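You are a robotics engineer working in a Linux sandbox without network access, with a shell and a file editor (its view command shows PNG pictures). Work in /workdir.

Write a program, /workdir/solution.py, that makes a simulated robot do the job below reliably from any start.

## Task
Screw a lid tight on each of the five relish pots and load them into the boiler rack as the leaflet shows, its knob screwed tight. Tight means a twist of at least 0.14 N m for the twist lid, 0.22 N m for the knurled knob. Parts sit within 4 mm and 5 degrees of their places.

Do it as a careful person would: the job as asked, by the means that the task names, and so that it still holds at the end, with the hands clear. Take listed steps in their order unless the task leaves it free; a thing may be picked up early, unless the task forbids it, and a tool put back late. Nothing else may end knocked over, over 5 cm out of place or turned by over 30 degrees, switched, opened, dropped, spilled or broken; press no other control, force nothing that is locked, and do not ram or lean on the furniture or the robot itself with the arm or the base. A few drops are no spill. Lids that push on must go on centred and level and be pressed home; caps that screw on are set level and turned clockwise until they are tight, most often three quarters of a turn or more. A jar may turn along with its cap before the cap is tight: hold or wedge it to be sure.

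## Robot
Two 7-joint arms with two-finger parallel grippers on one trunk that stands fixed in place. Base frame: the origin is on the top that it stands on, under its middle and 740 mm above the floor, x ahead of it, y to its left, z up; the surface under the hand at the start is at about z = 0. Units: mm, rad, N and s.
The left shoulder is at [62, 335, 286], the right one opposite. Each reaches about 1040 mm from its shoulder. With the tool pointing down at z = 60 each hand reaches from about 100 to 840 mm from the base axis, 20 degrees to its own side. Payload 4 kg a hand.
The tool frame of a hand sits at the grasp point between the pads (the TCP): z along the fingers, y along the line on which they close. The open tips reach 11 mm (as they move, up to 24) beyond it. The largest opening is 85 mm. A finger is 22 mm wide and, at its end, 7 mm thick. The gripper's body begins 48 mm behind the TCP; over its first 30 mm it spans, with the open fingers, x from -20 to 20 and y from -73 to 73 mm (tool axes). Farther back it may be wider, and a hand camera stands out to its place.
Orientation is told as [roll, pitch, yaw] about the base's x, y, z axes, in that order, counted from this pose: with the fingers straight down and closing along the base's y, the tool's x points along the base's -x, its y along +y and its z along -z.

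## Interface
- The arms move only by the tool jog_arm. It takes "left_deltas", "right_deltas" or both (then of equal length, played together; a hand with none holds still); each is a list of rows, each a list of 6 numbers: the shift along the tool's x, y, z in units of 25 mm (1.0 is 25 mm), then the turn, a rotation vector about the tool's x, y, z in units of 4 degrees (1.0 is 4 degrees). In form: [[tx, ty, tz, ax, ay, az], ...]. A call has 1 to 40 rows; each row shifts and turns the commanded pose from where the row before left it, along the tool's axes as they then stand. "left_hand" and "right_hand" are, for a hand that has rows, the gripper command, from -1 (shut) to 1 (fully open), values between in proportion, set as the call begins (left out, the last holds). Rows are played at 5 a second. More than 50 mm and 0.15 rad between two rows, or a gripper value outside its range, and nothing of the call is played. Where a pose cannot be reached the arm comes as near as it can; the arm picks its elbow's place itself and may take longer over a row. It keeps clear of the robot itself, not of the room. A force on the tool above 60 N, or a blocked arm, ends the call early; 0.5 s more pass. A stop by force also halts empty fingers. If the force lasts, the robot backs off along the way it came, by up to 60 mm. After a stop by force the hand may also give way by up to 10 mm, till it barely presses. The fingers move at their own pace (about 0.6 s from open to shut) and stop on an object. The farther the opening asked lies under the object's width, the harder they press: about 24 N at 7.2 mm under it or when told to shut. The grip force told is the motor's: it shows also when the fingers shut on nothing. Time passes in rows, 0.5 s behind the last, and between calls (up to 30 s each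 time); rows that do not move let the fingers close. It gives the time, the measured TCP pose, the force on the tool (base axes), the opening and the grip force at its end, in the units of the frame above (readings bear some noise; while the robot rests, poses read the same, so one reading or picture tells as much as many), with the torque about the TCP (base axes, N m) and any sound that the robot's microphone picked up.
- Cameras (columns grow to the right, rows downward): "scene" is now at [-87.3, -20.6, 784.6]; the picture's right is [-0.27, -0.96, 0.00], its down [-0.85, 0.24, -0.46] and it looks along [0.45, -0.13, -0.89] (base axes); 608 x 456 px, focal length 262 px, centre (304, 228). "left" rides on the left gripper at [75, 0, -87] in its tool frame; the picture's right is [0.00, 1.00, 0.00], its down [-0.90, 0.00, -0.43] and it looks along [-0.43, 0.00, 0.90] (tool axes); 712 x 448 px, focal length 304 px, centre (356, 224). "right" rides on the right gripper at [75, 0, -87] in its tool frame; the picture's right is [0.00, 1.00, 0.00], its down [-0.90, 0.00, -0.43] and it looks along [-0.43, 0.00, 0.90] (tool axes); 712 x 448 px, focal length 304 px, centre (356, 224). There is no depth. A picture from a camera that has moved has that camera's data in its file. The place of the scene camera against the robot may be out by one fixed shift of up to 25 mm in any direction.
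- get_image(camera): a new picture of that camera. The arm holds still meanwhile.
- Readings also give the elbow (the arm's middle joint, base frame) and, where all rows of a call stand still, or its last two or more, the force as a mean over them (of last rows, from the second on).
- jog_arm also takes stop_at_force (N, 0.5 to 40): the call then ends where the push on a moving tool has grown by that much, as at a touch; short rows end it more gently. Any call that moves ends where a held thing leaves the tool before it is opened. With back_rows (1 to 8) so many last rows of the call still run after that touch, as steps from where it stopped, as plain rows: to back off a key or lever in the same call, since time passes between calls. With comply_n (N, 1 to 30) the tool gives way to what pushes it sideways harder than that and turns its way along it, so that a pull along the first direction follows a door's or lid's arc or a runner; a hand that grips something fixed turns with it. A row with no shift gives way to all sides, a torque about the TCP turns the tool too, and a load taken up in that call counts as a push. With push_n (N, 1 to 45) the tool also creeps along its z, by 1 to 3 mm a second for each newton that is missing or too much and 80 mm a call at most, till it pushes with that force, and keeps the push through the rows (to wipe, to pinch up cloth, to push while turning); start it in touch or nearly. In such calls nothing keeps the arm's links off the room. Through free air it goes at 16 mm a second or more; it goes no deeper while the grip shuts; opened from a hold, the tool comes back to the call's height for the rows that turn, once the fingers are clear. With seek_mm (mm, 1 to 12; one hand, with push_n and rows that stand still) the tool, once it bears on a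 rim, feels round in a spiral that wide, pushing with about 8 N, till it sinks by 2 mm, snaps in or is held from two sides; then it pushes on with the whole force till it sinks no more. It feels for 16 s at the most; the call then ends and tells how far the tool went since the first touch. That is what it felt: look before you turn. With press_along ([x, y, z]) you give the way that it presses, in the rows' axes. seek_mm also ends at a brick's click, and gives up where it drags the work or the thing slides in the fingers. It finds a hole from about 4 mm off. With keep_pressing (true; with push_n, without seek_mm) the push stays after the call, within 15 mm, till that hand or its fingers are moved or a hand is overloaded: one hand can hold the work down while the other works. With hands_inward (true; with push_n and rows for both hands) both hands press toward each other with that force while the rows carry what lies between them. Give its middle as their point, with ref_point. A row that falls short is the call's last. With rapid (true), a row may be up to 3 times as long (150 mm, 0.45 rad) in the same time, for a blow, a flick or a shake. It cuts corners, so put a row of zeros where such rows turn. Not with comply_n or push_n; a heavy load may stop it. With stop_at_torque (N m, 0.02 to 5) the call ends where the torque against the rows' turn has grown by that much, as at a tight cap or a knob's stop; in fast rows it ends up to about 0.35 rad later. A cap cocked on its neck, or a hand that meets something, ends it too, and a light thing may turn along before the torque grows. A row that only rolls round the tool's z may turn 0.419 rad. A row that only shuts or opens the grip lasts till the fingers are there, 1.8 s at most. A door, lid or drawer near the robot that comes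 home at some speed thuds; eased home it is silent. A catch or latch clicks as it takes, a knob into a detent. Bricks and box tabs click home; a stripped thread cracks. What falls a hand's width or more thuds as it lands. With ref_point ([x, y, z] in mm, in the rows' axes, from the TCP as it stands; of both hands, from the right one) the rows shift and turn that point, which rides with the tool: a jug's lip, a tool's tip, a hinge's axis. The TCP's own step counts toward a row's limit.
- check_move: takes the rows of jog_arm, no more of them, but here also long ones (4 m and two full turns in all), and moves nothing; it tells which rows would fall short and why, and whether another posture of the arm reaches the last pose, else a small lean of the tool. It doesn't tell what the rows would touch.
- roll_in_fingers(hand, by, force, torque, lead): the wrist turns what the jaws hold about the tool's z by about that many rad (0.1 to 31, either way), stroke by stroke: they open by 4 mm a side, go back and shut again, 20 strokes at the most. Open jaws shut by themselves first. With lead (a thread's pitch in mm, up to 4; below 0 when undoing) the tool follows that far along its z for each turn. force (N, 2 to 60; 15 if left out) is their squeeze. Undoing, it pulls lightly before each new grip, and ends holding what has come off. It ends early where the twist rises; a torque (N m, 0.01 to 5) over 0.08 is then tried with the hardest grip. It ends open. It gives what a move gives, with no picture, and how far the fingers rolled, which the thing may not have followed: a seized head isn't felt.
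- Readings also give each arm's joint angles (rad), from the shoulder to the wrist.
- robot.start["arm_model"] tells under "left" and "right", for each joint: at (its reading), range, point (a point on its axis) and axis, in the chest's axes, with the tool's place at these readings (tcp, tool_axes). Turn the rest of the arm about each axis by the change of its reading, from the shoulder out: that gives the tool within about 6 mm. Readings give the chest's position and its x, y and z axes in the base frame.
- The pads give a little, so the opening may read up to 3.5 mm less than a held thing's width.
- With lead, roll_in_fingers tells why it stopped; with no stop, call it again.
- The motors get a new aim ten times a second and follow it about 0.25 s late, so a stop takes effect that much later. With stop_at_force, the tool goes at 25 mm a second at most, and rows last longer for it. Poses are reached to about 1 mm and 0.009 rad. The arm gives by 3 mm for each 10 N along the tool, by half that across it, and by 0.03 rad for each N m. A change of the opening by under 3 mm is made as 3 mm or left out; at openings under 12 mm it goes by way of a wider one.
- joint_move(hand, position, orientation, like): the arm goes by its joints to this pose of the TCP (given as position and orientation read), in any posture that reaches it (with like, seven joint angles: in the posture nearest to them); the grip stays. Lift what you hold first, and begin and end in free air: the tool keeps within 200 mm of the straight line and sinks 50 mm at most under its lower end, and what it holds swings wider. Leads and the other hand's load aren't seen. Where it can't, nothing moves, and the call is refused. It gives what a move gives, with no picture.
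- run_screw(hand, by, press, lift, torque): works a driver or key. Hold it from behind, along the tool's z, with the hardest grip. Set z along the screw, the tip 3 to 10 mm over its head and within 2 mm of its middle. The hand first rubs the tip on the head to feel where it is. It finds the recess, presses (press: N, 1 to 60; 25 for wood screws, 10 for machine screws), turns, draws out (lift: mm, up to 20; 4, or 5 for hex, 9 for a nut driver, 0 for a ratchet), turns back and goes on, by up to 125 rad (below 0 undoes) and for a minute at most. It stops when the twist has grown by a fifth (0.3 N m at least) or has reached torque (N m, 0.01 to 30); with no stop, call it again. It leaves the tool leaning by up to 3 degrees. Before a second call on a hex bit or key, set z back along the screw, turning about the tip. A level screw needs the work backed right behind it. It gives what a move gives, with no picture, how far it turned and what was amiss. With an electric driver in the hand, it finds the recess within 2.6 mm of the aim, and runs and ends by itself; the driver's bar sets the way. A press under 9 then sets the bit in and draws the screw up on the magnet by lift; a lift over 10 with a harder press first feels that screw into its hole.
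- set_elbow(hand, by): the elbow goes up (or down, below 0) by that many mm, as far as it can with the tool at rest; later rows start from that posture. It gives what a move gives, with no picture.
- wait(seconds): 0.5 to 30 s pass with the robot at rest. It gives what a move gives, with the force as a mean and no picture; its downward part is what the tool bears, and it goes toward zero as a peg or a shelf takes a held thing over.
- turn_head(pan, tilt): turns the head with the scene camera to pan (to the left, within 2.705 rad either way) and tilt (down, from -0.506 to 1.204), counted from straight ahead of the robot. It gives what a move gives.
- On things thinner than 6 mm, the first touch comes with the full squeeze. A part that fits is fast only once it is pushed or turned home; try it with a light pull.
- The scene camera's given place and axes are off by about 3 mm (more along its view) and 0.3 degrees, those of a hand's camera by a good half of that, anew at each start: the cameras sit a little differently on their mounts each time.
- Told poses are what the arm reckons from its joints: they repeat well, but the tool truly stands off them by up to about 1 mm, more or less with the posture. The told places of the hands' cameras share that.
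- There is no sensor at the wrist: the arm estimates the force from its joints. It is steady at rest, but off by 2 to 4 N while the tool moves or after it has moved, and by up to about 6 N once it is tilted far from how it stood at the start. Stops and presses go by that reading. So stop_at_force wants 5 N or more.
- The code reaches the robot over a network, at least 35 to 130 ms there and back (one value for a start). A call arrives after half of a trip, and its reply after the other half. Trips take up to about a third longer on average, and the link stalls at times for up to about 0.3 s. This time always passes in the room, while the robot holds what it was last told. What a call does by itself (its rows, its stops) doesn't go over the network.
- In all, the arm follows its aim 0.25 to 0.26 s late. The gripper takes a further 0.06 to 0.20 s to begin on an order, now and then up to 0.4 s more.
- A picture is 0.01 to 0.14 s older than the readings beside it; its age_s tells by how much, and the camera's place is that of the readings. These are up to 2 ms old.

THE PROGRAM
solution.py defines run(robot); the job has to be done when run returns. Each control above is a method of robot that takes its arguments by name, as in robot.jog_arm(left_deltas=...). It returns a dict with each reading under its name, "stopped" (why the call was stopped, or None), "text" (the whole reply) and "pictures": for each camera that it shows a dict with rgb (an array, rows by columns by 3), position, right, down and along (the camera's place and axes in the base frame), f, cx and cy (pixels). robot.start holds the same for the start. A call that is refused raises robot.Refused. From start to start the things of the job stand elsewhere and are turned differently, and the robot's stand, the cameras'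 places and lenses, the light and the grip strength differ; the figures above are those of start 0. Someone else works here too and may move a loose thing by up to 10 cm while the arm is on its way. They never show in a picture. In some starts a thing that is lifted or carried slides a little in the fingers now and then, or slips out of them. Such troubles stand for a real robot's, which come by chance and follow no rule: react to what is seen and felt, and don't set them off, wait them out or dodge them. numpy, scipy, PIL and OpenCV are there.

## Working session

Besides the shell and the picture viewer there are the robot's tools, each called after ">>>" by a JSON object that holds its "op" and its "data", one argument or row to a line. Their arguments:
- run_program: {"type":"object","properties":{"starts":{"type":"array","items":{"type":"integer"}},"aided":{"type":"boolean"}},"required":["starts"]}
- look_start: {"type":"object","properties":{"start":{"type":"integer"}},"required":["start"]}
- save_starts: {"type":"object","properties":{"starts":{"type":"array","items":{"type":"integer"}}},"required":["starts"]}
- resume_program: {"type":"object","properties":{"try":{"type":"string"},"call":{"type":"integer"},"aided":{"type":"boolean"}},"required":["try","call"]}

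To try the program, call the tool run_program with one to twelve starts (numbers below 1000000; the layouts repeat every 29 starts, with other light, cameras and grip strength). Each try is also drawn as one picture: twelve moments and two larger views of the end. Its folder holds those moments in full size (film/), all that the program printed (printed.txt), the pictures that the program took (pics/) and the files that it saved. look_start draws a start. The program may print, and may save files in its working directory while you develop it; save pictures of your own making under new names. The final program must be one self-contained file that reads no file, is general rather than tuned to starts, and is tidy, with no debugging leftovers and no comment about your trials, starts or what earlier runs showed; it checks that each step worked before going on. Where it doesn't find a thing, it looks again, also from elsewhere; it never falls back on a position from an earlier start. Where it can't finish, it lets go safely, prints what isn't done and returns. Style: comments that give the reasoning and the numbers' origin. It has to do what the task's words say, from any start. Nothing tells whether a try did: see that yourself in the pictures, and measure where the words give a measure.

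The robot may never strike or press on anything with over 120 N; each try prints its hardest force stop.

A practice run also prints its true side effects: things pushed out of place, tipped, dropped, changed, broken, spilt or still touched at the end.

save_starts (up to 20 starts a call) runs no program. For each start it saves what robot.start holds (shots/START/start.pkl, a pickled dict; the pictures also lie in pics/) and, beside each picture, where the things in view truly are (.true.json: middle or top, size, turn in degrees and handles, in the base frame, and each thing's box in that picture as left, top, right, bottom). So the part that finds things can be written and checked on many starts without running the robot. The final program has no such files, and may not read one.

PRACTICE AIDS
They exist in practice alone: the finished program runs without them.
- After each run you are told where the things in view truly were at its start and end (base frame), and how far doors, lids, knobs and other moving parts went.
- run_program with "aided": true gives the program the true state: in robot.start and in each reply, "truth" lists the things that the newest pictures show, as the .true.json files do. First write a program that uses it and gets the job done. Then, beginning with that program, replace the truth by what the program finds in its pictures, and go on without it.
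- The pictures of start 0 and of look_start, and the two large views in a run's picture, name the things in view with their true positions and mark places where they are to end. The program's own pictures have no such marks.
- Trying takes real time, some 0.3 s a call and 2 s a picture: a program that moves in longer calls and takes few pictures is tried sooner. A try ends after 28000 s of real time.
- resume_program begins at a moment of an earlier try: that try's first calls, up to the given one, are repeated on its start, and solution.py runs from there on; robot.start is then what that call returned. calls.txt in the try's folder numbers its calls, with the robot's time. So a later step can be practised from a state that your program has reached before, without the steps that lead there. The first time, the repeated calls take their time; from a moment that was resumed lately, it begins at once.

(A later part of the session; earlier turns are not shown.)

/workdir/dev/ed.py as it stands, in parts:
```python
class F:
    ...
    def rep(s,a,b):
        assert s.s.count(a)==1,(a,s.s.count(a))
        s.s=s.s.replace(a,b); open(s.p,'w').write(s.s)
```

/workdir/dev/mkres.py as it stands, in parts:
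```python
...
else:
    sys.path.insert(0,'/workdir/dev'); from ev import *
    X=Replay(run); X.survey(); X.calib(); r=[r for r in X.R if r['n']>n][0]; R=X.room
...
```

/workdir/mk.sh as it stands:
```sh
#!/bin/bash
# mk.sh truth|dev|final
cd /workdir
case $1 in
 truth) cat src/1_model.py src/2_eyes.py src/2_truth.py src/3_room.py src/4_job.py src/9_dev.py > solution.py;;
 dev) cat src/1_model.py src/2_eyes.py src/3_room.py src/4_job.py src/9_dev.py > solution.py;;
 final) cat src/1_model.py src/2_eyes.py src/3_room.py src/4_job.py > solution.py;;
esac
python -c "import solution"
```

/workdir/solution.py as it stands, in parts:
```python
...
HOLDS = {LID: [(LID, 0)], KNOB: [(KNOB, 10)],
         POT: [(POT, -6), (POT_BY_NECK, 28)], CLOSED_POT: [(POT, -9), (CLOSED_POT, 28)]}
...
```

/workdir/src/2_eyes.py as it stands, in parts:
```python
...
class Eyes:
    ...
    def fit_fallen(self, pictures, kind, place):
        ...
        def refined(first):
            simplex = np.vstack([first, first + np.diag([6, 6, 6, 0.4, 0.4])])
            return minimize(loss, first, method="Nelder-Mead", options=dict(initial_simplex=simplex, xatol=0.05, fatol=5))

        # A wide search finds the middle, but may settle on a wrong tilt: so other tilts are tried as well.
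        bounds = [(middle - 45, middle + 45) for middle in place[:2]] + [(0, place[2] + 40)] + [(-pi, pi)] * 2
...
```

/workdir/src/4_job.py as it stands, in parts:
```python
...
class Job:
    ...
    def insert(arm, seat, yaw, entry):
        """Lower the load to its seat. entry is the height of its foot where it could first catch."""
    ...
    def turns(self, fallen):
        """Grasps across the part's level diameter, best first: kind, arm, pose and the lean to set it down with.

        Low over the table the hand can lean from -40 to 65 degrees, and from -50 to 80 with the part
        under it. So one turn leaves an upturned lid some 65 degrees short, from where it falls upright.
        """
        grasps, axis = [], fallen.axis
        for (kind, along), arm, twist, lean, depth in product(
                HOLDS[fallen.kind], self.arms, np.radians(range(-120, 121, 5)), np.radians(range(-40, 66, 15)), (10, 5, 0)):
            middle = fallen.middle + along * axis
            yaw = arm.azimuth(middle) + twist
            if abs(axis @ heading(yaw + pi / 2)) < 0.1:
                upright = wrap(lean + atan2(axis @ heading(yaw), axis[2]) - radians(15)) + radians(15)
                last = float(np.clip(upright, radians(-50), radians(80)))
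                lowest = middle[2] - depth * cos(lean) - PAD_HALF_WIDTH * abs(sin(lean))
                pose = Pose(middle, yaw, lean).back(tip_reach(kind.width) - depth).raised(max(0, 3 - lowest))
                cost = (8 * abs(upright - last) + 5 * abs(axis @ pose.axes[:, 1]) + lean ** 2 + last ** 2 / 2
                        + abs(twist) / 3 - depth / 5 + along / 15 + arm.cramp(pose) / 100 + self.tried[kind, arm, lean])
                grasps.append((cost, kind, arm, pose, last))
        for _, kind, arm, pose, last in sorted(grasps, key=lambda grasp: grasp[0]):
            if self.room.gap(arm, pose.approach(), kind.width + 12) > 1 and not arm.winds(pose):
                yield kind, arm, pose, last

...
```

```bash
cd /workdir && cat > /tmp/e2.py <<'EOF'
import sys; sys.path.insert(0,'/workdir/dev')
from ed import F
f=F('2_eyes.py')
f.rep('''            simplex = np.vstack([first, first + np.diag([6, 6, 6, 0.4, 0.4])])
            return minimize(loss, first, method="Nelder-Mead", options=dict(initial_simplex=simplex, xatol=0.05, fatol=5))
''','''            simplex = np.vstack([first, first + np.diag([6, 6, 6, 0.4, 0.4])])
            options = dict(initial_simplex=simplex, xatol=0.05, fatol=5)
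            return minimize(loss, first, method="Nelder-Mead", options=options)
''')
f=F('4_job.py')
f.rep('''        grasps, axis = [], fallen.axis
        for (kind, along), arm, twist, lean, depth in product(
                HOLDS[fallen.kind], self.arms, np.radians(range(-120, 121, 5)), np.radians(range(-40, 66, 15)), (10, 5, 0)):
''','''        grasps, axis = [], fallen.axis
        twists, leans = np.radians(range(-120, 121, 5)), np.radians(range(-40, 66, 15))
        for (kind, along), arm, twist, lean, depth in product(HOLDS[fallen.kind], self.arms, twists, leans, (10, 5, 0)):
''')
EOF
python /tmp/e2.py; ./mk.sh final; awk 'length>120{print FILENAME": "FNR": "length}' solution.py
cat > dev/unused.py <<'EOF'
import ast,re,collections
src=open('/workdir/solution.py').read(); t=ast.parse(src)
uses=collections.Counter()
for n in ast.walk(t):
    if isinstance(n,ast.Name) and isinstance(n.ctx,ast.Load): uses[n.id]+=1
    if isinstance(n,ast.Attribute) and isinstance(n.ctx,ast.Load): uses[n.attr]+=1
for n in ast.walk(t):
    names=[]
    if isinstance(n,(ast.FunctionDef,ast.ClassDef)): names=[n.name]
    elif isinstance(n,(ast.Import,ast.ImportFrom)): names=[(a.asname or a.name) for a in n.names]
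    elif isinstance(n,ast.Name) and isinstance(n.ctx,ast.Store): names=[n.id]
    elif isinstance(n,ast.Attribute) and isinstance(n.ctx,ast.Store): names=[n.attr]
    for x in names:
        if not uses[x] and x not in('_','run','__init__'): print('unused',x,n.lineno)
# locals
for f in ast.walk(t):
    if isinstance(f,ast.FunctionDef):
        st={n.id for n in ast.walk(f) if isinstance(n,ast.Name) and isinstance(n.ctx,ast.Store)}|{a.arg for a in f.args.args}
        ld={n.id for n in ast.walk(f) if isinstance(n,ast.Name) and isinstance(n.ctx,ast.Load)}
        for x in st-ld-{'_','self','cls'}: print('local',f.name,x)
EOF
python dev/unused.py; cat dev/harness.py; cat dev/harness2.py; cat dev/mkres.py
```

```text
_todo0=Job.to_do
def _drop(self):
    kind,(r,ang,z,lean)=_DROPKIND,_DROPS.pop(0)
    arm=self.fetch(kind,lambda arm,lean:not lean and self.reaches(arm,kind,self.on_post(130),[arm.azimuth(self.rack.foot)]))
    az=arm.azimuth(self.rack.foot)
    p=arm.pose_for(self.rack.foot+r*heading(az+radians(ang))+UP*z,az)
    self.travel(arm,p.level(max(p.at[2],190))); arm.go(Pose(p.at,p.yaw,radians(lean)))
    arm.grip(85); arm.load=None; self.lost=kind; self.link.call('wait',seconds=1.0)
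    print('DROPPED',r,ang,z,lean); raise Trouble('dropped')
def _todo1(self):
    s=_todo0(self)
    if s and s[0][0] not in('clearing up','retrieving a part'):
        if not _DROPS or not self.room.known(_DROPKIND): raise SystemExit
        return [('drop %d'%len(_DROPS),lambda:_drop(self))]
    return s
Job.to_do=_todo1

_todo0=Job.to_do
def _drop(self):
    where,r,ang,z,lean=_DROPS.pop(0); arm=self.working
    if not arm.load:
        if self.room.known(_DROPKIND): arm=self.fetch(_DROPKIND,self.empty_rings)
        elif _DROPKIND is CLOSED_POT:
            self.placed(CLOSED_POT)[-1].done=False; self.lift_out(); arm=self.working
        else: raise SystemExit
    if where=='table':
        place=self.resting_place(arm.load.thing,arm,0.0,self.arms)[0]; az=arm.azimuth(place)+radians(ang)
    else:
        seat=next(self.divider.ring(k) for k in range(5) if not self.pot_in(k))
        place=seat+r*heading(self.spoke(seat)+radians(ang)); az=self.across_spoke(arm,seat)
    p=arm.pose_for(place*[1,1,0]+UP*z,az)
    self.travel(arm,p.level(max(p.at[2],190))); arm.go(Pose(p.at,p.yaw,radians(lean)))
    arm.grip(85 if z>70 or where=='table' else arm.load.thing.kind.width+8); self.link.call('wait',seconds=1.0); arm.go(arm.pose.back(70)); arm.grip(0)
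    print('DROPPED',where,r,ang,z,lean); raise Trouble('dropped')
def _todo1(self):
    s=_todo0(self)
    if s and s[0][0] not in('clearing up','retrieving a part'):
        if not _DROPS: raise SystemExit
        return [('drop %d'%len(_DROPS),lambda:_drop(self))]
    return s
Job.to_do=_todo1
"""mkres.py run n [limit]: solution.py that resumes from the saved state at my call n; prints the robot's call number"""
import sys,json,os,subprocess
run,n=sys.argv[1],int(sys.argv[2]); f=f'/workdir/runs/{run}/states.jsonl'
if os.path.exists(f): d=[d for d in map(json.loads,open(f)) if d['n']==n][-1]
else:
    sys.path.insert(0,'/workdir/dev'); from ev import *
    X=Replay(run); X.survey(); X.calib(); r=[r for r in X.R if r['n']>n][0]; R=X.room
    T=lambda t:(t[0],t[1],t[2],1.0,t[0] in('divider','closed pot'))
    park=lambda sd:([60+380*cos(radians(25)),sd*(330+380*sin(radians(25))),400],sd*radians(25))
    d=dict(table=[list(map(float,R.table.low)),list(map(float,R.table.high))],leaflet=[R.leaflet.front.tolist(),atan2(R.leaflet.back[1],R.leaflet.back[0])],loose=[T(t) for t in r['things'] if not t[3]],loaded=[T(t) for t in r['things'] if t[3]],
      shifts={k:v.tolist() for k,v in X.eyes.shifts.items()},sought=['rack','disc','divider','pot','closed pot','lid','knob'],troubled=True,working=r['cam'],parking=dict(left=park(1),right=park(-1)),opening=dict(left=0,right=68),load=None)
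subprocess.run(['/workdir/mk.sh','dev'])
open('/workdir/solution.py','a').write(f'\n_STATE={d!r}\n_LIMIT={sys.argv[3] if len(sys.argv)>3 else 1e9}\n')
```

>>> {"op": "run_program", "data": {
  "starts": [212,213,214,215,216,217,218,219,220,221,222,223],
  "aided": false
}}

```text
start 212: the program ran to its end; ended at 1219 s after 682 calls; force stops 0; side effects: none; picture: runs/049_start212/film.png
truly, at the start (base frame, mm): boiler rack middle [336.0, 80.0, 52.0], turned 92.0 degrees; ring divider middle [-114.0, 168.0, 26.0], turned 24.0 degrees; relish pot middle [636.0, 242.0, 34.0], turned -68.0 degrees; relish pot middle [687.0, 109.0, 34.0], turned 26.0 degrees; relish pot middle [529.0, 170.0, 34.0], turned -31.0 degrees; relish pot middle [587.0, -9.0, 34.0], turned 3.0 degrees; relish pot middle [406.0, -81.0, 34.0], turned -121.0 degrees; clamp disc middle [802.0, -43.0, 9.0], turned -72.0 degrees; twist lid middle [273.0, 236.0, 6.0], turned 155.0 degrees; twist lid middle [112.0, -182.0, 6.0], turned -16.0 degrees; twist lid middle [141.0, 242.0, 6.0], turned -74.0 degrees; twist lid middle [155.0, 159.0, 6.0], turned 111.0 degrees; twist lid middle [307.0, -81.0, 6.0], turned -85.0 degrees; knurled knob middle [204.0, -74.0, 17.0], turned 106.0 degrees; leaflet middle [431.0, -254.0, 133.0], turned -180.0 degrees
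truly, at the end (base frame, mm): boiler rack middle [335.0, 80.0, 52.0], turned 92.0 degrees; ring divider middle [341.0, 80.0, 30.0], turned 90.0 degrees; relish pot middle [353.0, 27.0, 38.0], turned -106.0 degrees; relish pot middle [391.0, 79.0, 38.0], turned 66.0 degrees; relish pot middle [290.0, 112.0, 38.0], turned -20.0 degrees; relish pot middle [291.0, 46.0, 38.0], turned 86.0 degrees; relish pot middle [352.0, 133.0, 38.0], turned -140.0 degrees; clamp disc middle [335.0, 80.0, 84.0], turned -87.0 degrees; twist lid middle [290.0, 112.0, 69.0], turned 67.0 degrees; twist lid middle [391.0, 79.0, 69.0], turned 79.0 degrees; twist lid middle [353.0, 27.0, 69.0], turned -124.0 degrees; twist lid middle [291.0, 46.0, 69.0], turned -18.0 degrees; twist lid middle [352.0, 133.0, 69.0], turned 176.0 degrees; knurled knob middle [335.0, 80.0, 110.0], turned -129.0 degrees; leaflet middle [431.0, -254.0, 133.0], turned -180.0 degrees
The rack is loaded.

start 213: the program ran to its end; ended at 1277 s after 741 calls; force stops 0; side effects: none; picture: runs/049_start213/film.png
truly, at the start (base frame, mm): boiler rack middle [499.0, -189.0, 52.0], turned 17.0 degrees; ring divider middle [956.0, -88.0, 26.0], turned -92.0 degrees; relish pot middle [485.0, 0.0, 34.0], turned 103.0 degrees; relish pot middle [77.0, -70.0, 34.0], turned 8.0 degrees; relish pot middle [387.0, -15.0, 34.0], turned 9.0 degrees; relish pot middle [178.0, -295.0, 34.0], turned -90.0 degrees; relish pot middle [272.0, -212.0, 34.0], turned 42.0 degrees; clamp disc middle [221.0, 65.0, 9.0], turned 40.0 degrees; twist lid middle [685.0, -267.0, 6.0], turned 142.0 degrees; twist lid middle [785.0, -222.0, 6.0], turned -48.0 degrees; twist lid middle [585.0, 16.0, 6.0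], turned -11.0 degrees; twist lid middle [678.0, -144.0, 6.0], turned 90.0 degrees; twist lid middle [752.0, -106.0, 6.0], turned 102.0 degrees; knurled knob middle [751.0, 24.0, 17.0], turned -25.0 degrees; leaflet middle [580.0, 211.0, 133.0], turned -5.0 degrees
truly, at the end (base frame, mm): boiler rack middle [500.0, -190.0, 52.0], turned 17.0 degrees; ring divider middle [496.0, -194.0, 30.0], turned -54.0 degrees; relish pot middle [518.0, -138.0, 38.0], turned 58.0 degrees; relish pot middle [518.0, -243.0, 38.0], turned -121.0 degrees; relish pot middle [456.0, -158.0, 38.0], turned 36.0 degrees; relish pot middle [556.0, -192.0, 38.0], turned 84.0 degrees; relish pot middle [456.0, -223.0, 38.0], turned -23.0 degrees; clamp disc middle [500.0, -191.0, 84.0], turned -9.0 degrees; twist lid middle [518.0, -243.0, 69.0], turned 82.0 degrees; twist lid middle [456.0, -223.0, 69.0], turned -110.0 degrees; twist lid middle [518.0, -138.0, 69.0], turned -45.0 degrees; twist lid middle [556.0, -192.0, 69.0], turned -4.0 degrees; twist lid middle [456.0, -158.0, 69.0], turned 50.0 degrees; knurled knob middle [500.0, -190.0, 110.0], turned 60.0 degrees; leaflet middle [580.0, 211.0, 133.0], turned -5.0 degrees
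The rack is loaded.

start 214: the program ran to its end; ended at 1252 s after 664 calls; force stops 0; side effects: none; picture: runs/049_start214/film.png
truly, at the start (base frame, mm): boiler rack middle [265.0, -98.0, 52.0], turned -89.0 degrees; ring divider middle [144.0, -538.0, 26.0], turned 64.0 degrees; relish pot middle [207.0, 82.0, 34.0], turned 86.0 degrees; relish pot middle [181.0, 306.0, 34.0], turned -68.0 degrees; relish pot middle [464.0, -90.0, 34.0], turned 83.0 degrees; relish pot middle [253.0, 162.0, 34.0], turned 7.0 degrees; relish pot middle [339.0, 83.0, 34.0], turned -56.0 degrees; clamp disc middle [309.0, 303.0, 9.0], turned -94.0 degrees; twist lid middle [221.0, -280.0, 6.0], turned 90.0 degrees; twist lid middle [320.0, -264.0, 6.0], turned 50.0 degrees; twist lid middle [426.0, -279.0, 6.0], turned -130.0 degrees; twist lid middle [377.0, -409.0, 6.0], turned 58.0 degrees; twist lid middle [41.0, -190.0, 6.0], turned -15.0 degrees; knurled knob middle [336.0, -519.0, 17.0], turned 78.0 degrees; leaflet middle [627.0, -200.0, 133.0], turned -87.0 degrees
truly, at the end (base frame, mm): boiler rack middle [265.0, -98.0, 52.0], turned -89.0 degrees; ring divider middle [264.0, -92.0, 30.0], turned -162.0 degrees; relish pot middle [210.0, -99.0, 38.0], turned 33.0 degrees; relish pot middle [249.0, -44.0, 38.0], turned 43.0 degrees; relish pot middle [313.0, -131.0, 38.0], turned 40.0 degrees; relish pot middle [311.0, -64.0, 38.0], turned -59.0 degrees; relish pot middle [250.0, -152.0, 38.0], turned -20.0 degrees; clamp disc middle [266.0, -98.0, 84.0], turned -147.0 degrees; twist lid middle [250.0, -152.0, 69.0], turned -20.0 degrees; twist lid middle [210.0, -99.0, 69.0], turned 42.0 degrees; twist lid middle [311.0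, -64.0, 69.0], turned -177.0 degrees; twist lid middle [249.0, -44.0, 69.0], turned 9.0 degrees; twist lid middle [313.0, -131.0, 69.0], turned -112.0 degrees; knurled knob middle [265.0, -98.0, 110.0], turned -102.0 degrees
The rack is loaded.

start 215: the program ran to its end; ended at 1169 s after 600 calls; force stops 0; side effects: none; picture: runs/049_start215/film.png
truly, at the start (base frame, mm): boiler rack middle [220.0, -128.0, 52.0], turned 159.0 degrees; ring divider middle [386.0, -547.0, 26.0], turned 154.0 degrees; relish pot middle [310.0, 61.0, 34.0], turned -117.0 degrees; relish pot middle [398.0, 164.0, 34.0], turned 116.0 degrees; relish pot middle [163.0, 60.0, 34.0], turned -170.0 degrees; relish pot middle [290.0, 179.0, 34.0], turned -78.0 degrees; relish pot middle [172.0, 202.0, 34.0], turned 131.0 degrees; clamp disc middle [359.0, 367.0, 9.0], turned 134.0 degrees; twist lid middle [35.0, -166.0, 6.0], turned 65.0 degrees; twist lid middle [239.0, -308.0, 6.0], turned 32.0 degrees; twist lid middle [457.0, -388.0, 6.0], turned 174.0 degrees; twist lid middle [450.0, -270.0, 6.0], turned 147.0 degrees; twist lid middle [394.0, -44.0, 6.0], turned -167.0 degrees; knurled knob middle [450.0, -191.0, 17.0], turned -41.0 degrees; leaflet middle [615.0, -59.0, 133.0], turned -86.0 degrees
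truly, at the end (base frame, mm): boiler rack middle [220.0, -130.0, 52.0], turned 159.0 degrees; ring divider middle [216.0, -127.0, 30.0], turned -130.0 degrees; relish pot middle [277.0, -133.0, 38.0], turned -157.0 degrees; relish pot middle [241.0, -78.0, 38.0], turned 48.0 degrees; relish pot middle [176.0, -95.0, 38.0], turned -92.0 degrees; relish pot middle [172.0, -161.0, 38.0], turned -176.0 degrees; relish pot middle [234.0, -184.0, 38.0], turned 119.0 degrees; clamp disc middle [220.0, -129.0, 84.0], turned 62.0 degrees; twist lid middle [234.0, -184.0, 69.0], turned 27.0 degrees; twist lid middle [172.0, -161.0, 69.0], turned -42.0 degrees; twist lid middle [241.0, -78.0, 69.0], turned 172.0 degrees; twist lid middle [277.0, -133.0, 69.0], turned 143.0 degrees; twist lid middle [176.0, -95.0, 69.0], turned 114.0 degrees; knurled knob middle [220.0, -130.0, 110.0], turned 89.0 degrees
The rack is loaded.

start 216: the program ran to its end; ended at 1160 s after 578 calls; force stops 0; side effects: none; picture: runs/049_start216/film.png
truly, at the start (base frame, mm): boiler rack middle [327.0, 17.0, 52.0], turned -95.0 degrees; ring divider middle [273.0, -433.0, 26.0], turned -43.0 degrees; relish pot middle [169.0, 443.0, 34.0], turned -49.0 degrees; relish pot middle [292.0, 260.0, 34.0], turned 44.0 degrees; relish pot middle [58.0, 208.0, 34.0], turned -25.0 degrees; relish pot middle [184.0, 178.0, 34.0], turned 74.0 degrees; relish pot middle [422.0, 207.0, 34.0], turned 44.0 degrees; clamp disc middle [310.0, 445.0, 9.0], turned 88.0 degrees; twist lid middle [302.0, -135.0, 6.0], turned -70.0 degrees; twist lid middle [111.0, 37.0, 6.0], turned -179.0 degrees; twist lid middle [307.0, -261.0, 6.0], turned -17.0 degrees; twist lid middle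 [76.0, -95.0, 6.0], turned 36.0 degrees; twist lid middle [403.0, -174.0, 6.0], turned -72.0 degrees; knurled knob middle [426.0, -259.0, 17.0], turned -17.0 degrees; leaflet middle [612.0, -57.0, 133.0], turned -88.0 degrees
truly, at the end (base frame, mm): boiler rack middle [328.0, 16.0, 52.0], turned -96.0 degrees; ring divider middle [333.0, 13.0, 30.0], turned 50.0 degrees; relish pot middle [377.0, 46.0, 38.0], turned -52.0 degrees; relish pot middle [307.0, -35.0, 38.0], turned -43.0 degrees; relish pot middle [371.0, -20.0, 38.0], turned -145.0 degrees; relish pot middle [316.0, 70.0, 38.0], turned 116.0 degrees; relish pot middle [274.0, 21.0, 38.0], turned 85.0 degrees; clamp disc middle [328.0, 16.0, 84.0], turned 15.0 degrees; twist lid middle [316.0, 70.0, 69.0], turned -90.0 degrees; twist lid middle [307.0, -35.0, 69.0], turned 106.0 degrees; twist lid middle [377.0, 46.0, 69.0], turned -90.0 degrees; twist lid middle [371.0, -20.0, 69.0], turned -5.0 degrees; twist lid middle [274.0, 21.0, 69.0], turned -83.0 degrees; knurled knob middle [328.0, 16.0, 110.0], turned 118.0 degrees
The rack is loaded.

start 217: the program ran to its end; ended at 1328 s after 740 calls; force stops 0; side effects: none; picture: runs/049_start217/film.png
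truly, at the start (base frame, mm): boiler rack middle [430.0, 50.0, 52.0], turned 180.0 degrees; ring divider middle [-4.0, 150.0, 26.0], turned 176.0 degrees; relish pot middle [637.0, -39.0, 34.0], turned -122.0 degrees; relish pot middle [766.0, 307.0, 34.0], turned 161.0 degrees; relish pot middle [754.0, 136.0, 34.0], turned -172.0 degrees; relish pot middle [470.0, -97.0, 34.0], turned 74.0 degrees; relish pot middle [453.0, 251.0, 34.0], turned 115.0 degrees; clamp disc middle [870.0, -49.0, 9.0], turned 179.0 degrees; twist lid middle [342.0, 196.0, 6.0], turned -172.0 degrees; twist lid middle [187.0, 106.0, 6.0], turned 178.0 degrees; twist lid middle [209.0, 250.0, 6.0], turned 101.0 degrees; twist lid middle [265.0, 72.0, 6.0], turned 164.0 degrees; twist lid middle [245.0, -21.0, 6.0], turned 96.0 degrees; knurled knob middle [395.0, -101.0, 17.0], turned -46.0 degrees; leaflet middle [452.0, -273.0, 133.0], turned 175.0 degrees
truly, at the end (base frame, mm): boiler rack middle [430.0, 51.0, 52.0], turned 180.0 degrees; ring divider middle [436.0, 53.0, 30.0], turned 107.0 degrees; relish pot middle [431.0, 107.0, 38.0], turned -154.0 degrees; relish pot middle [397.0, 6.0, 38.0], turned 56.0 degrees; relish pot middle [378.0, 69.0, 38.0], turned 105.0 degrees; relish pot middle [462.0, 5.0, 38.0], turned 176.0 degrees; relish pot middle [484.0, 69.0, 38.0], turned 178.0 degrees; clamp disc middle [430.0, 51.0, 84.0], turned -180.0 degrees; twist lid middle [484.0, 69.0, 69.0], turned 142.0 degrees; twist lid middle [378.0, 69.0, 69.0], turned 135.0 degrees; twist lid middle [397.0, 6.0, 69.0], turned -3.0 degrees; twist lid middle [462.0, 5.0, 69.0], turned 70.0 degrees; twist lid middle [431.0, 107.0, 69.0], turned 78.0 degrees; knurled knob middle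 [430.0, 51.0, 110.0], turned 71.0 degrees; leaflet middle [452.0, -273.0, 133.0], turned 175.0 degrees
seating a pot: the left arm stopped in row 8 (left hand): the held thing left the tool; the commanded pose is now the measured one
retrieving a part: joint_move was refused: it found no way there; nothing moved
The rack is loaded.

start 218: the program ran to its end; ended at 1169 s after 650 calls; force stops 0; side effects: none; picture: runs/049_start218/film.png
truly, at the start (base frame, mm): boiler rack middle [300.0, 80.0, 52.0], turned -90.0 degrees; ring divider middle [365.0, -324.0, 26.0], turned 136.0 degrees; relish pot middle [420.0, 340.0, 34.0], turned -54.0 degrees; relish pot middle [109.0, 90.0, 34.0], turned 136.0 degrees; relish pot middle [452.0, 224.0, 34.0], turned -89.0 degrees; relish pot middle [149.0, 216.0, 34.0], turned 89.0 degrees; clamp disc middle [482.0, 549.0, 9.0], turned 54.0 degrees; twist lid middle [91.0, -25.0, 6.0], turned -96.0 degrees; twist lid middle [137.0, -203.0, 6.0], turned 155.0 degrees; twist lid middle [282.0, -76.0, 6.0], turned -157.0 degrees; twist lid middle [365.0, -102.0, 6.0], turned -90.0 degrees; twist lid middle [448.0, 71.0, 6.0], turned -12.0 degrees; knurled knob middle [454.0, -80.0, 17.0], turned 156.0 degrees; leaflet middle [620.0, 144.0, 133.0], turned -97.0 degrees
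truly, at the end (base frame, mm): boiler rack middle [299.0, 79.0, 52.0], turned -90.0 degrees; ring divider middle [297.0, 84.0, 30.0], turned -162.0 degrees; relish pot middle [345.0, 47.0, 38.0], turned -76.0 degrees; relish pot middle [283.0, 132.0, 38.0], turned 175.0 degrees; relish pot middle [345.0, 112.0, 38.0], turned 69.0 degrees; relish pot middle [283.0, 26.0, 38.0], turned -168.0 degrees; relish pot middle [245.0, 79.0, 38.0], turned 55.0 degrees; clamp disc middle [299.0, 79.0, 84.0], turned -20.0 degrees; twist lid middle [345.0, 47.0, 69.0], turned -176.0 degrees; twist lid middle [345.0, 112.0, 69.0], turned 52.0 degrees; twist lid middle [245.0, 79.0, 69.0], turned 105.0 degrees; twist lid middle [283.0, 26.0, 69.0], turned -140.0 degrees; twist lid middle [283.0, 132.0, 69.0], turned -124.0 degrees; knurled knob middle [299.0, 79.0, 110.0], turned -117.0 degrees
The rack is loaded.

start 219: the program ran to its end; ended at 1270 s after 730 calls; force stops 0; side effects: none; picture: runs/049_start219/film.png
truly, at the start (base frame, mm): boiler rack middle [470.0, -50.0, 52.0], turned 0.0 degrees; ring divider middle [900.0, -216.0, 26.0], turned -70.0 degrees; relish pot middle [302.0, -164.0, 34.0], turned -158.0 degrees; relish pot middle [516.0, 111.0, 34.0], turned -135.0 degrees; relish pot middle [61.0, -106.0, 34.0], turned 169.0 degrees; relish pot middle [281.0, 19.0, 34.0], turned -96.0 degrees; relish pot middle [236.0, -288.0, 34.0], turned -69.0 degrees; clamp disc middle [148.0, 73.0, 9.0], turned -171.0 degrees; twist lid middle [701.0, -41.0, 6.0], turned 65.0 degrees; twist lid middle [497.0, -205.0, 6.0], turned 107.0 degrees; twist lid middle [833.0, -18.0, 6.0], turned -125.0 degrees; twist lid middle [665.0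, -211.0, 6.0], turned 141.0 degrees; twist lid middle [635.0, 114.0, 6.0], turned 2.0 degrees; knurled knob middle [884.0, 111.0, 17.0], turned -162.0 degrees; leaflet middle [480.0, 287.0, 133.0], turned -5.0 degrees
truly, at the end (base frame, mm): boiler rack middle [470.0, -50.0, 52.0], turned 0.0 degrees; ring divider middle [465.0, -52.0, 30.0], turned -72.0 degrees; relish pot middle [418.0, -67.0, 38.0], turned -168.0 degrees; relish pot middle [503.0, -4.0, 38.0], turned -105.0 degrees; relish pot middle [524.0, -67.0, 38.0], turned -110.0 degrees; relish pot middle [437.0, -6.0, 38.0], turned -86.0 degrees; relish pot middle [471.0, -106.0, 38.0], turned 26.0 degrees; clamp disc middle [470.0, -50.0, 84.0], turned 145.0 degrees; twist lid middle [418.0, -67.0, 69.0], turned -35.0 degrees; twist lid middle [503.0, -4.0, 69.0], turned 43.0 degrees; twist lid middle [524.0, -67.0, 69.0], turned -164.0 degrees; twist lid middle [471.0, -106.0, 69.0], turned 46.0 degrees; twist lid middle [437.0, -6.0, 69.0], turned -107.0 degrees; knurled knob middle [470.0, -50.0, 110.0], turned -95.0 degrees; leaflet middle [480.0, 287.0, 133.0], turned -5.0 degrees
The rack is loaded.

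start 220: the program ran to its end; ended at 1137 s after 606 calls; force stops 0; side effects: none; picture: runs/049_start220/film.png
truly, at the start (base frame, mm): boiler rack middle [300.0, 80.0, 52.0], turned -90.0 degrees; ring divider middle [431.0, -326.0, 26.0], turned -50.0 degrees; relish pot middle [251.0, 371.0, 34.0], turned -97.0 degrees; relish pot middle [335.0, 280.0, 34.0], turned 123.0 degrees; relish pot middle [481.0, 434.0, 34.0], turned 110.0 degrees; relish pot middle [383.0, 376.0, 34.0], turned -46.0 degrees; relish pot middle [193.0, 524.0, 34.0], turned -43.0 degrees; clamp disc middle [335.0, 545.0, 9.0], turned -76.0 degrees; twist lid middle [451.0, -34.0, 6.0], turned -66.0 degrees; twist lid middle [354.0, -157.0, 6.0], turned -11.0 degrees; twist lid middle [365.0, -62.0, 6.0], turned 173.0 degrees; twist lid middle [140.0, -1.0, 6.0], turned 50.0 degrees; twist lid middle [442.0, 219.0, 6.0], turned 76.0 degrees; knurled knob middle [147.0, -91.0, 17.0], turned 135.0 degrees; leaflet middle [630.0, 111.0, 133.0], turned -93.0 degrees
truly, at the end (base frame, mm): boiler rack middle [300.0, 76.0, 52.0], turned -90.0 degrees; ring divider middle [299.0, 71.0, 30.0], turned -18.0 degrees; relish pot middle [285.0, 129.0, 38.0], turned -169.0 degrees; relish pot middle [346.0, 108.0, 38.0], turned -171.0 degrees; relish pot middle [283.0, 22.0, 38.0], turned 6.0 degrees; relish pot middle [246.0, 77.0, 38.0], turned -45.0 degrees; relish pot middle [346.0, 44.0, 38.0], turned -125.0 degrees; clamp disc middle [299.0, 76.0, 84.0], turned -160.0 degrees; twist lid middle [246.0, 77.0, 69.0], turned 157.0 degrees; twist lid middle [346.0, 44.0, 69.0], turned -69.0 degrees; twist lid middle [346.0, 108.0, 69.0], turned 92.0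 degrees; twist lid middle [285.0, 129.0, 69.0], turned -80.0 degrees; twist lid middle [283.0, 22.0, 69.0], turned -8.0 degrees; knurled knob middle [300.0, 76.0, 110.0], turned -98.0 degrees
The rack is loaded.

start 221: the program ran to its end; ended at 1155 s after 595 calls; force stops 0; side effects: none; picture: runs/049_start221/film.png
truly, at the start (base frame, mm): boiler rack middle [358.0, -137.0, 52.0], turned 179.0 degrees; ring divider middle [370.0, -549.0, 26.0], turned -109.0 degrees; relish pot middle [191.0, 57.0, 34.0], turned -87.0 degrees; relish pot middle [272.0, 169.0, 34.0], turned -99.0 degrees; relish pot middle [435.0, 16.0, 34.0], turned -158.0 degrees; relish pot middle [146.0, 158.0, 34.0], turned 171.0 degrees; relish pot middle [338.0, 38.0, 34.0], turned -12.0 degrees; clamp disc middle [463.0, 188.0, 9.0], turned -179.0 degrees; twist lid middle [136.0, -241.0, 6.0], turned 0.0 degrees; twist lid middle [123.0, -133.0, 6.0], turned 117.0 degrees; twist lid middle [408.0, -378.0, 6.0], turned -84.0 degrees; twist lid middle [317.0, -300.0, 6.0], turned -52.0 degrees; knurled knob middle [162.0, -362.0, 17.0], turned 170.0 degrees; leaflet middle [627.0, -176.0, 133.0], turned -92.0 degrees
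truly, at the end (base frame, mm): boiler rack middle [359.0, -138.0, 52.0], turned 179.0 degrees; ring divider middle [356.0, -143.0, 30.0], turned -39.0 degrees; relish pot middle [325.0, -181.0, 38.0], turned -81.0 degrees; relish pot middle [391.0, -185.0, 38.0], turned -107.0 degrees; relish pot middle [363.0, -82.0, 38.0], turned -98.0 degrees; relish pot middle [414.0, -123.0, 38.0], turned -97.0 degrees; relish pot middle [307.0, -118.0, 38.0], turned -74.0 degrees; clamp disc middle [358.0, -137.0, 84.0], turned 139.0 degrees; twist lid middle [325.0, -181.0, 69.0], turned -137.0 degrees; twist lid middle [307.0, -118.0, 69.0], turned 88.0 degrees; twist lid middle [414.0, -123.0, 69.0], turned -133.0 degrees; twist lid middle [391.0, -185.0, 69.0], turned -134.0 degrees; twist lid middle [363.0, -82.0, 69.0], turned 8.0 degrees; knurled knob middle [359.0, -138.0, 110.0], turned -119.0 degrees
The rack is loaded.

start 222: the program ran to its end; ended at 1200 s after 652 calls; force stops 0; side effects: none; picture: runs/049_start222/film.png
truly, at the start (base frame, mm): boiler rack middle [297.0, -153.0, 52.0], turned 91.0 degrees; ring divider middle [270.0, -560.0, 26.0], turned 146.0 degrees; relish pot middle [218.0, 23.0, 34.0], turned -39.0 degrees; relish pot middle [65.0, 187.0, 34.0], turned -152.0 degrees; relish pot middle [194.0, 171.0, 34.0], turned -90.0 degrees; relish pot middle [403.0, 93.0, 34.0], turned 83.0 degrees; relish pot middle [283.0, 179.0, 34.0], turned -131.0 degrees; clamp disc middle [231.0, 371.0, 9.0], turned 15.0 degrees; twist lid middle [245.0, -318.0, 6.0], turned -150.0 degrees; twist lid middle [149.0, -216.0, 6.0], turned -64.0 degrees; twist lid middle [164.0, -353.0, 6.0], turned -173.0 degrees;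 twist lid middle [434.0, -349.0, 6.0], turned -57.0 degrees; twist lid middle [444.0, -257.0, 6.0], turned -170.0 degrees; knurled knob middle [340.0, -346.0, 17.0], turned 39.0 degrees; leaflet middle [629.0, -143.0, 133.0], turned -78.0 degrees
truly, at the end (base frame, mm): boiler rack middle [299.0, -151.0, 52.0], turned 91.0 degrees; ring divider middle [295.0, -148.0, 30.0], turned -125.0 degrees; relish pot middle [254.0, -119.0, 38.0], turned -118.0 degrees; relish pot middle [316.0, -97.0, 38.0], turned -149.0 degrees; relish pot middle [356.0, -149.0, 38.0], turned -40.0 degrees; relish pot middle [254.0, -185.0, 38.0], turned 79.0 degrees; relish pot middle [317.0, -203.0, 38.0], turned -143.0 degrees; clamp disc middle [299.0, -151.0, 84.0], turned -61.0 degrees; twist lid middle [254.0, -185.0, 69.0], turned 139.0 degrees; twist lid middle [254.0, -119.0, 69.0], turned -113.0 degrees; twist lid middle [316.0, -97.0, 69.0], turned 136.0 degrees; twist lid middle [356.0, -149.0, 69.0], turned 37.0 degrees; twist lid middle [317.0, -203.0, 69.0], turned 120.0 degrees; knurled knob middle [299.0, -151.0, 110.0], turned 171.0 degrees
The rack is loaded.

start 223: the program ran to its end; ended at 1184 s after 651 calls; force stops 8, the hardest at 71 N; side effects: none; picture: runs/049_start223/film.png
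truly, at the start (base frame, mm): boiler rack middle [477.0, 80.0, 52.0], turned -179.0 degrees; ring divider middle [43.0, 158.0, 26.0], turned -12.0 degrees; relish pot middle [631.0, 5.0, 34.0], turned 174.0 degrees; relish pot middle [718.0, 260.0, 34.0], turned 125.0 degrees; relish pot middle [774.0, 62.0, 34.0], turned 58.0 degrees; relish pot middle [762.0, -102.0, 34.0], turned 64.0 degrees; relish pot middle [627.0, 255.0, 34.0], turned -52.0 degrees; clamp disc middle [946.0, -1.0, 9.0], turned -166.0 degrees; twist lid middle [315.0, 116.0, 6.0], turned 100.0 degrees; twist lid middle [193.0, 77.0, 6.0], turned -16.0 degrees; twist lid middle [284.0, 195.0, 6.0], turned 176.0 degrees; twist lid middle [188.0, -151.0, 6.0], turned 27.0 degrees; twist lid middle [326.0, -3.0, 6.0], turned -149.0 degrees; knurled knob middle [249.0, -1.0, 17.0], turned 106.0 degrees; leaflet middle [472.0, -214.0, 133.0], turned -177.0 degrees
truly, at the end (base frame, mm): boiler rack middle [477.0, 81.0, 52.0], turned -179.0 degrees; ring divider middle [471.0, 82.0, 30.0], turned -106.0 degrees; relish pot middle [511.0, 36.0, 38.0], turned -59.0 degrees; relish pot middle [424.0, 96.0, 38.0], turned 114.0 degrees; relish pot middle [475.0, 136.0, 38.0], turned -9.0 degrees; relish pot middle [445.0, 35.0, 38.0], turned 102.0 degrees; relish pot middle [300.0, 76.0, 34.0], turned -42.0 degrees; clamp disc middle [946.0, -1.0, 9.0], turned -166.0 degrees; twist lid middle [511.0, 36.0, 69.0], turned 6.0 degrees; twist lid middle [193.0, 77.0, 6.0], turned -16.0 degrees; twist lid middle [284.0, 195.0, 6.0], turned 176.0 degrees; twist lid middle [188.0, -151.0, 6.0], turned 27.0 degrees; twist lid middle [300.0, 76.0, 67.0], turned -129.0 degrees; knurled knob middle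 [249.0, -1.0, 17.0], turned 106.0 degrees; leaflet middle [472.0, -214.0, 133.0], turned -177.0 degrees
setting the lids: the lid does not go down to its seat
retrieving a part: the right arm stopped in row 3 (right hand): the force on the tool passed its limit at 71 N (the readings are from after the stop); the commanded pose is now the measured one
retrieving a part: the left arm stopped in row 9 (left hand): the force on the tool passed its limit at 65 N (the readings are from after the stop); the commanded pose is now the measured one
retrieving a part: the right arm stopped in row 7 (right hand): the force on the tool passed its limit at 70 N (the readings are from after the stop); the commanded pose is now the measured one
retrieving a part: the left arm stopped in row 12 (left hand): the force on the tool passed its limit at 67 N (the readings are from after the stop); the commanded pose is now the measured one
retrieving a part: the right arm stopped in row 2 (right hand): the force on the tool passed its limit at 62 N (the readings are from after the stop); the commanded pose is now the measured one
retrieving a part: the left arm stopped in row 10 (left hand): the force on the tool passed its limit at 68 N (the readings are from after the stop); the commanded pose is now the measured one
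retrieving a part: the left arm stopped in row 28 (left hand): the force on the tool passed its limit at 69 N (the readings are from after the stop); the commanded pose is now the measured one
retrieving a part: the right arm stopped in row 6 (right hand): the force on the tool passed its limit at 63 N (the readings are from after the stop); the commanded pose is now the measured one
Not done: retrieving a part, setting the lids, setting the disc, setting the knob, tightening the knob
```

View /workdir/runs/049_start223/film.png

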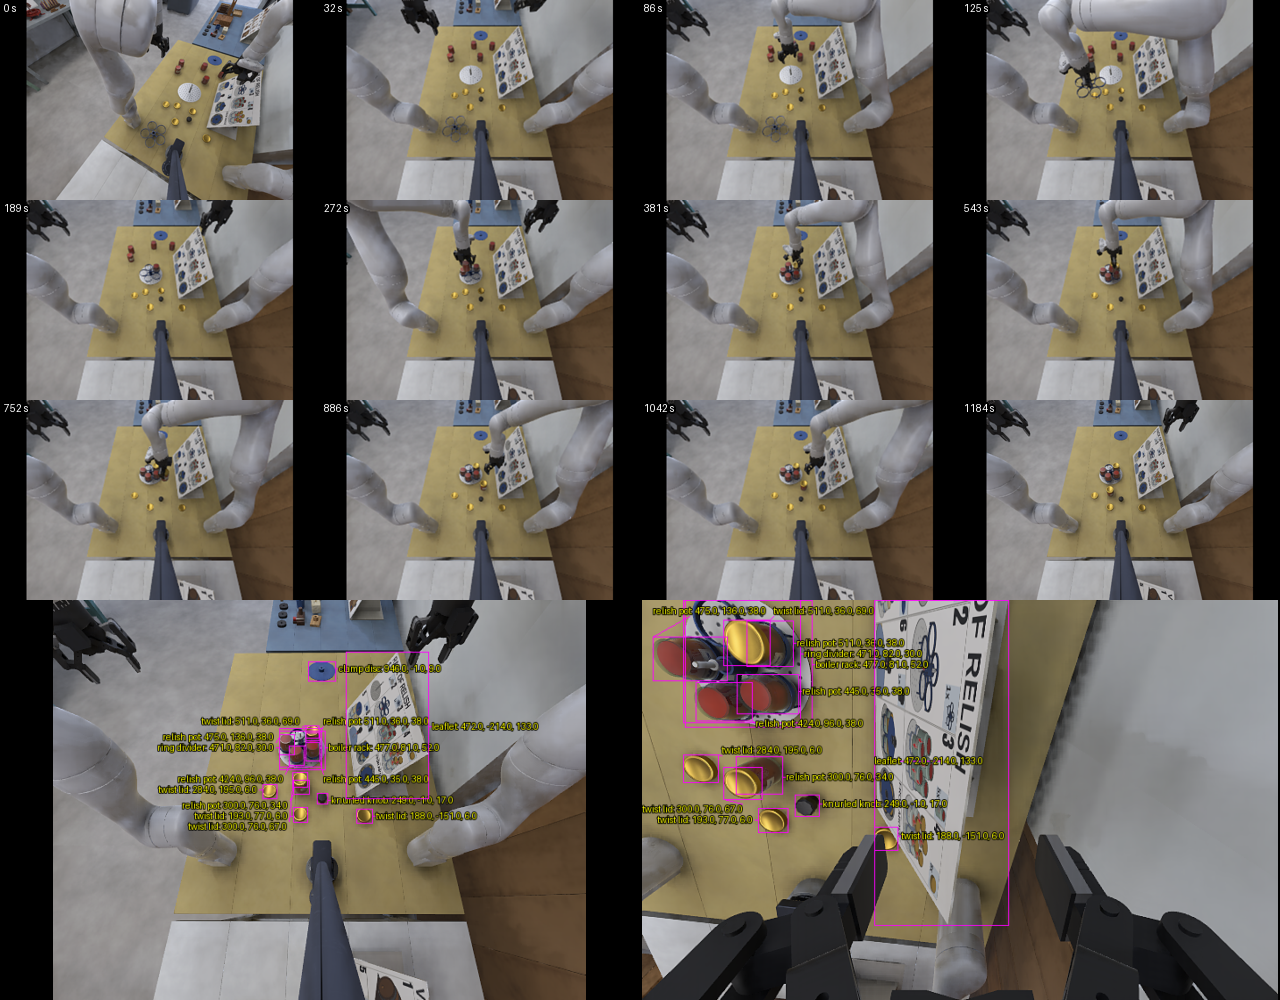

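```bash
cd /workdir; cp solution.py dev/final_049.py; ls runs/049_start223 | head; ls runs/049_start223/pics | wc -l; head -c 600 runs/049_start223/calls.txt; grep -n -i "seek" runs/049_start223/calls.txt | cut -c1-200 | head -20
```

```text
calls.txt
film
film.png
pics
printed.txt
solution.py
180
1 1.2 s jog_arm
2 3.0 s jog_arm
3 11.8 s joint_move
4 19.6 s joint_move
5 21.4 s turn_head
6 21.5 s get_image
7 23.5 s turn_head
8 23.7 s get_image
9 25.3 s turn_head
10 25.4 s get_image
11 25.5 s get_image
12 27.8 s jog_arm
13 27.8 s get_image
14 30.1 s jog_arm
15 30.2 s get_image
16 32.4 s jog_arm
17 32.5 s get_image
18 34.8 s jog_arm
19 54.7 s check_move
20 56.3 s jog_arm
21 56.8 s check_move
22 61.4 s jog_arm
23 61.5 s get_image
24 62.5 s check_move
25 68.7 s jog_arm
26 68.8 s get_image
27 69.8 s check_move
28 74.0 s jog_arm
29 74.5 s check_move
30 76.6 s jog_arm
31 78.8 s jog_arm
32 80.2 
```

```bash
cd /workdir && ./mk.sh dev && echo "_LIMIT=330" >> solution.py && ls runs/049_start223/pics | sed -n 45,100p | tr '\n' ' '
```

```text
116_right.json 116_right.png 125_left.json 125_left.png 129_left.json 129_left.png 136_left.json 136_left.png 142_left.json 142_left.png 145_left.json 145_left.png 150_left.json 150_left.png 157_left.json 157_left.png 163_left.json 163_left.png 167_left.json 167_left.png 169_left.json 169_left.png 176_left.json 176_left.png 184_left.json 184_left.png 191_right.json 191_right.png 196_right.json 196_right.png 205_right.json 205_right.png 214_right.json 214_right.png 217_right.json 217_right.png 219_right.json 219_right.png 229_right.json 229_right.png 246_right.json 246_right.png 259_right.json 259_right.png 293_right.json 293_right.png 299_right.json 299_right.png 304_right.json 304_right.png 306_right.json 306_right.png 314_right.json 314_right.png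 343_left.json 343_left.png 
```

>>> {"op": "run_program", "data": {
  "starts": [223],
  "aided": true
}}

```text
start 223: the program ran to its end; ended at 614 s after 351 calls; force stops 0; side effects: none; picture: runs/050_start223/film.png
truly, at the start (base frame, mm): boiler rack middle [477.0, 80.0, 52.0], turned -179.0 degrees; ring divider middle [43.0, 158.0, 26.0], turned -12.0 degrees; relish pot middle [631.0, 5.0, 34.0], turned 174.0 degrees; relish pot middle [718.0, 260.0, 34.0], turned 125.0 degrees; relish pot middle [774.0, 62.0, 34.0], turned 58.0 degrees; relish pot middle [762.0, -102.0, 34.0], turned 64.0 degrees; relish pot middle [627.0, 255.0, 34.0], turned -52.0 degrees; clamp disc middle [946.0, -1.0, 9.0], turned -166.0 degrees; twist lid middle [315.0, 116.0, 6.0], turned 100.0 degrees; twist lid middle [193.0, 77.0, 6.0], turned -16.0 degrees; twist lid middle [284.0, 195.0, 6.0], turned 176.0 degrees; twist lid middle [188.0, -151.0, 6.0], turned 27.0 degrees; twist lid middle [326.0, -3.0, 6.0], turned -149.0 degrees; knurled knob middle [249.0, -1.0, 17.0], turned 106.0 degrees; leaflet middle [472.0, -214.0, 133.0], turned -177.0 degrees
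truly, at the end (base frame, mm): boiler rack middle [477.0, 81.0, 52.0], turned -179.0 degrees; ring divider middle [472.0, 81.0, 30.0], turned -107.0 degrees; relish pot middle [511.0, 36.0, 38.0], turned -59.0 degrees; relish pot middle [424.0, 96.0, 38.0], turned 116.0 degrees; relish pot middle [476.0, 135.0, 38.0], turned -17.0 degrees; relish pot middle [445.0, 33.0, 38.0], turned 103.0 degrees; relish pot middle [529.0, 98.0, 38.0], turned -4.0 degrees; clamp disc middle [946.0, -1.0, 9.0], turned -166.0 degrees; twist lid middle [511.0, 36.0, 69.0], turned 7.0 degrees; twist lid middle [193.0, 77.0, 6.0], turned -16.0 degrees; twist lid middle [476.0, 135.0, 69.0], turned 123.0 degrees; twist lid middle [188.0, -151.0, 6.0], turned 27.0 degrees; twist lid middle [529.0, 98.0, 69.0], turned 103.0 degrees; knurled knob middle [249.0, -1.0, 17.0], turned 106.0 degrees; leaflet middle [472.0, -214.0, 133.0], turned -177.0 degrees
```

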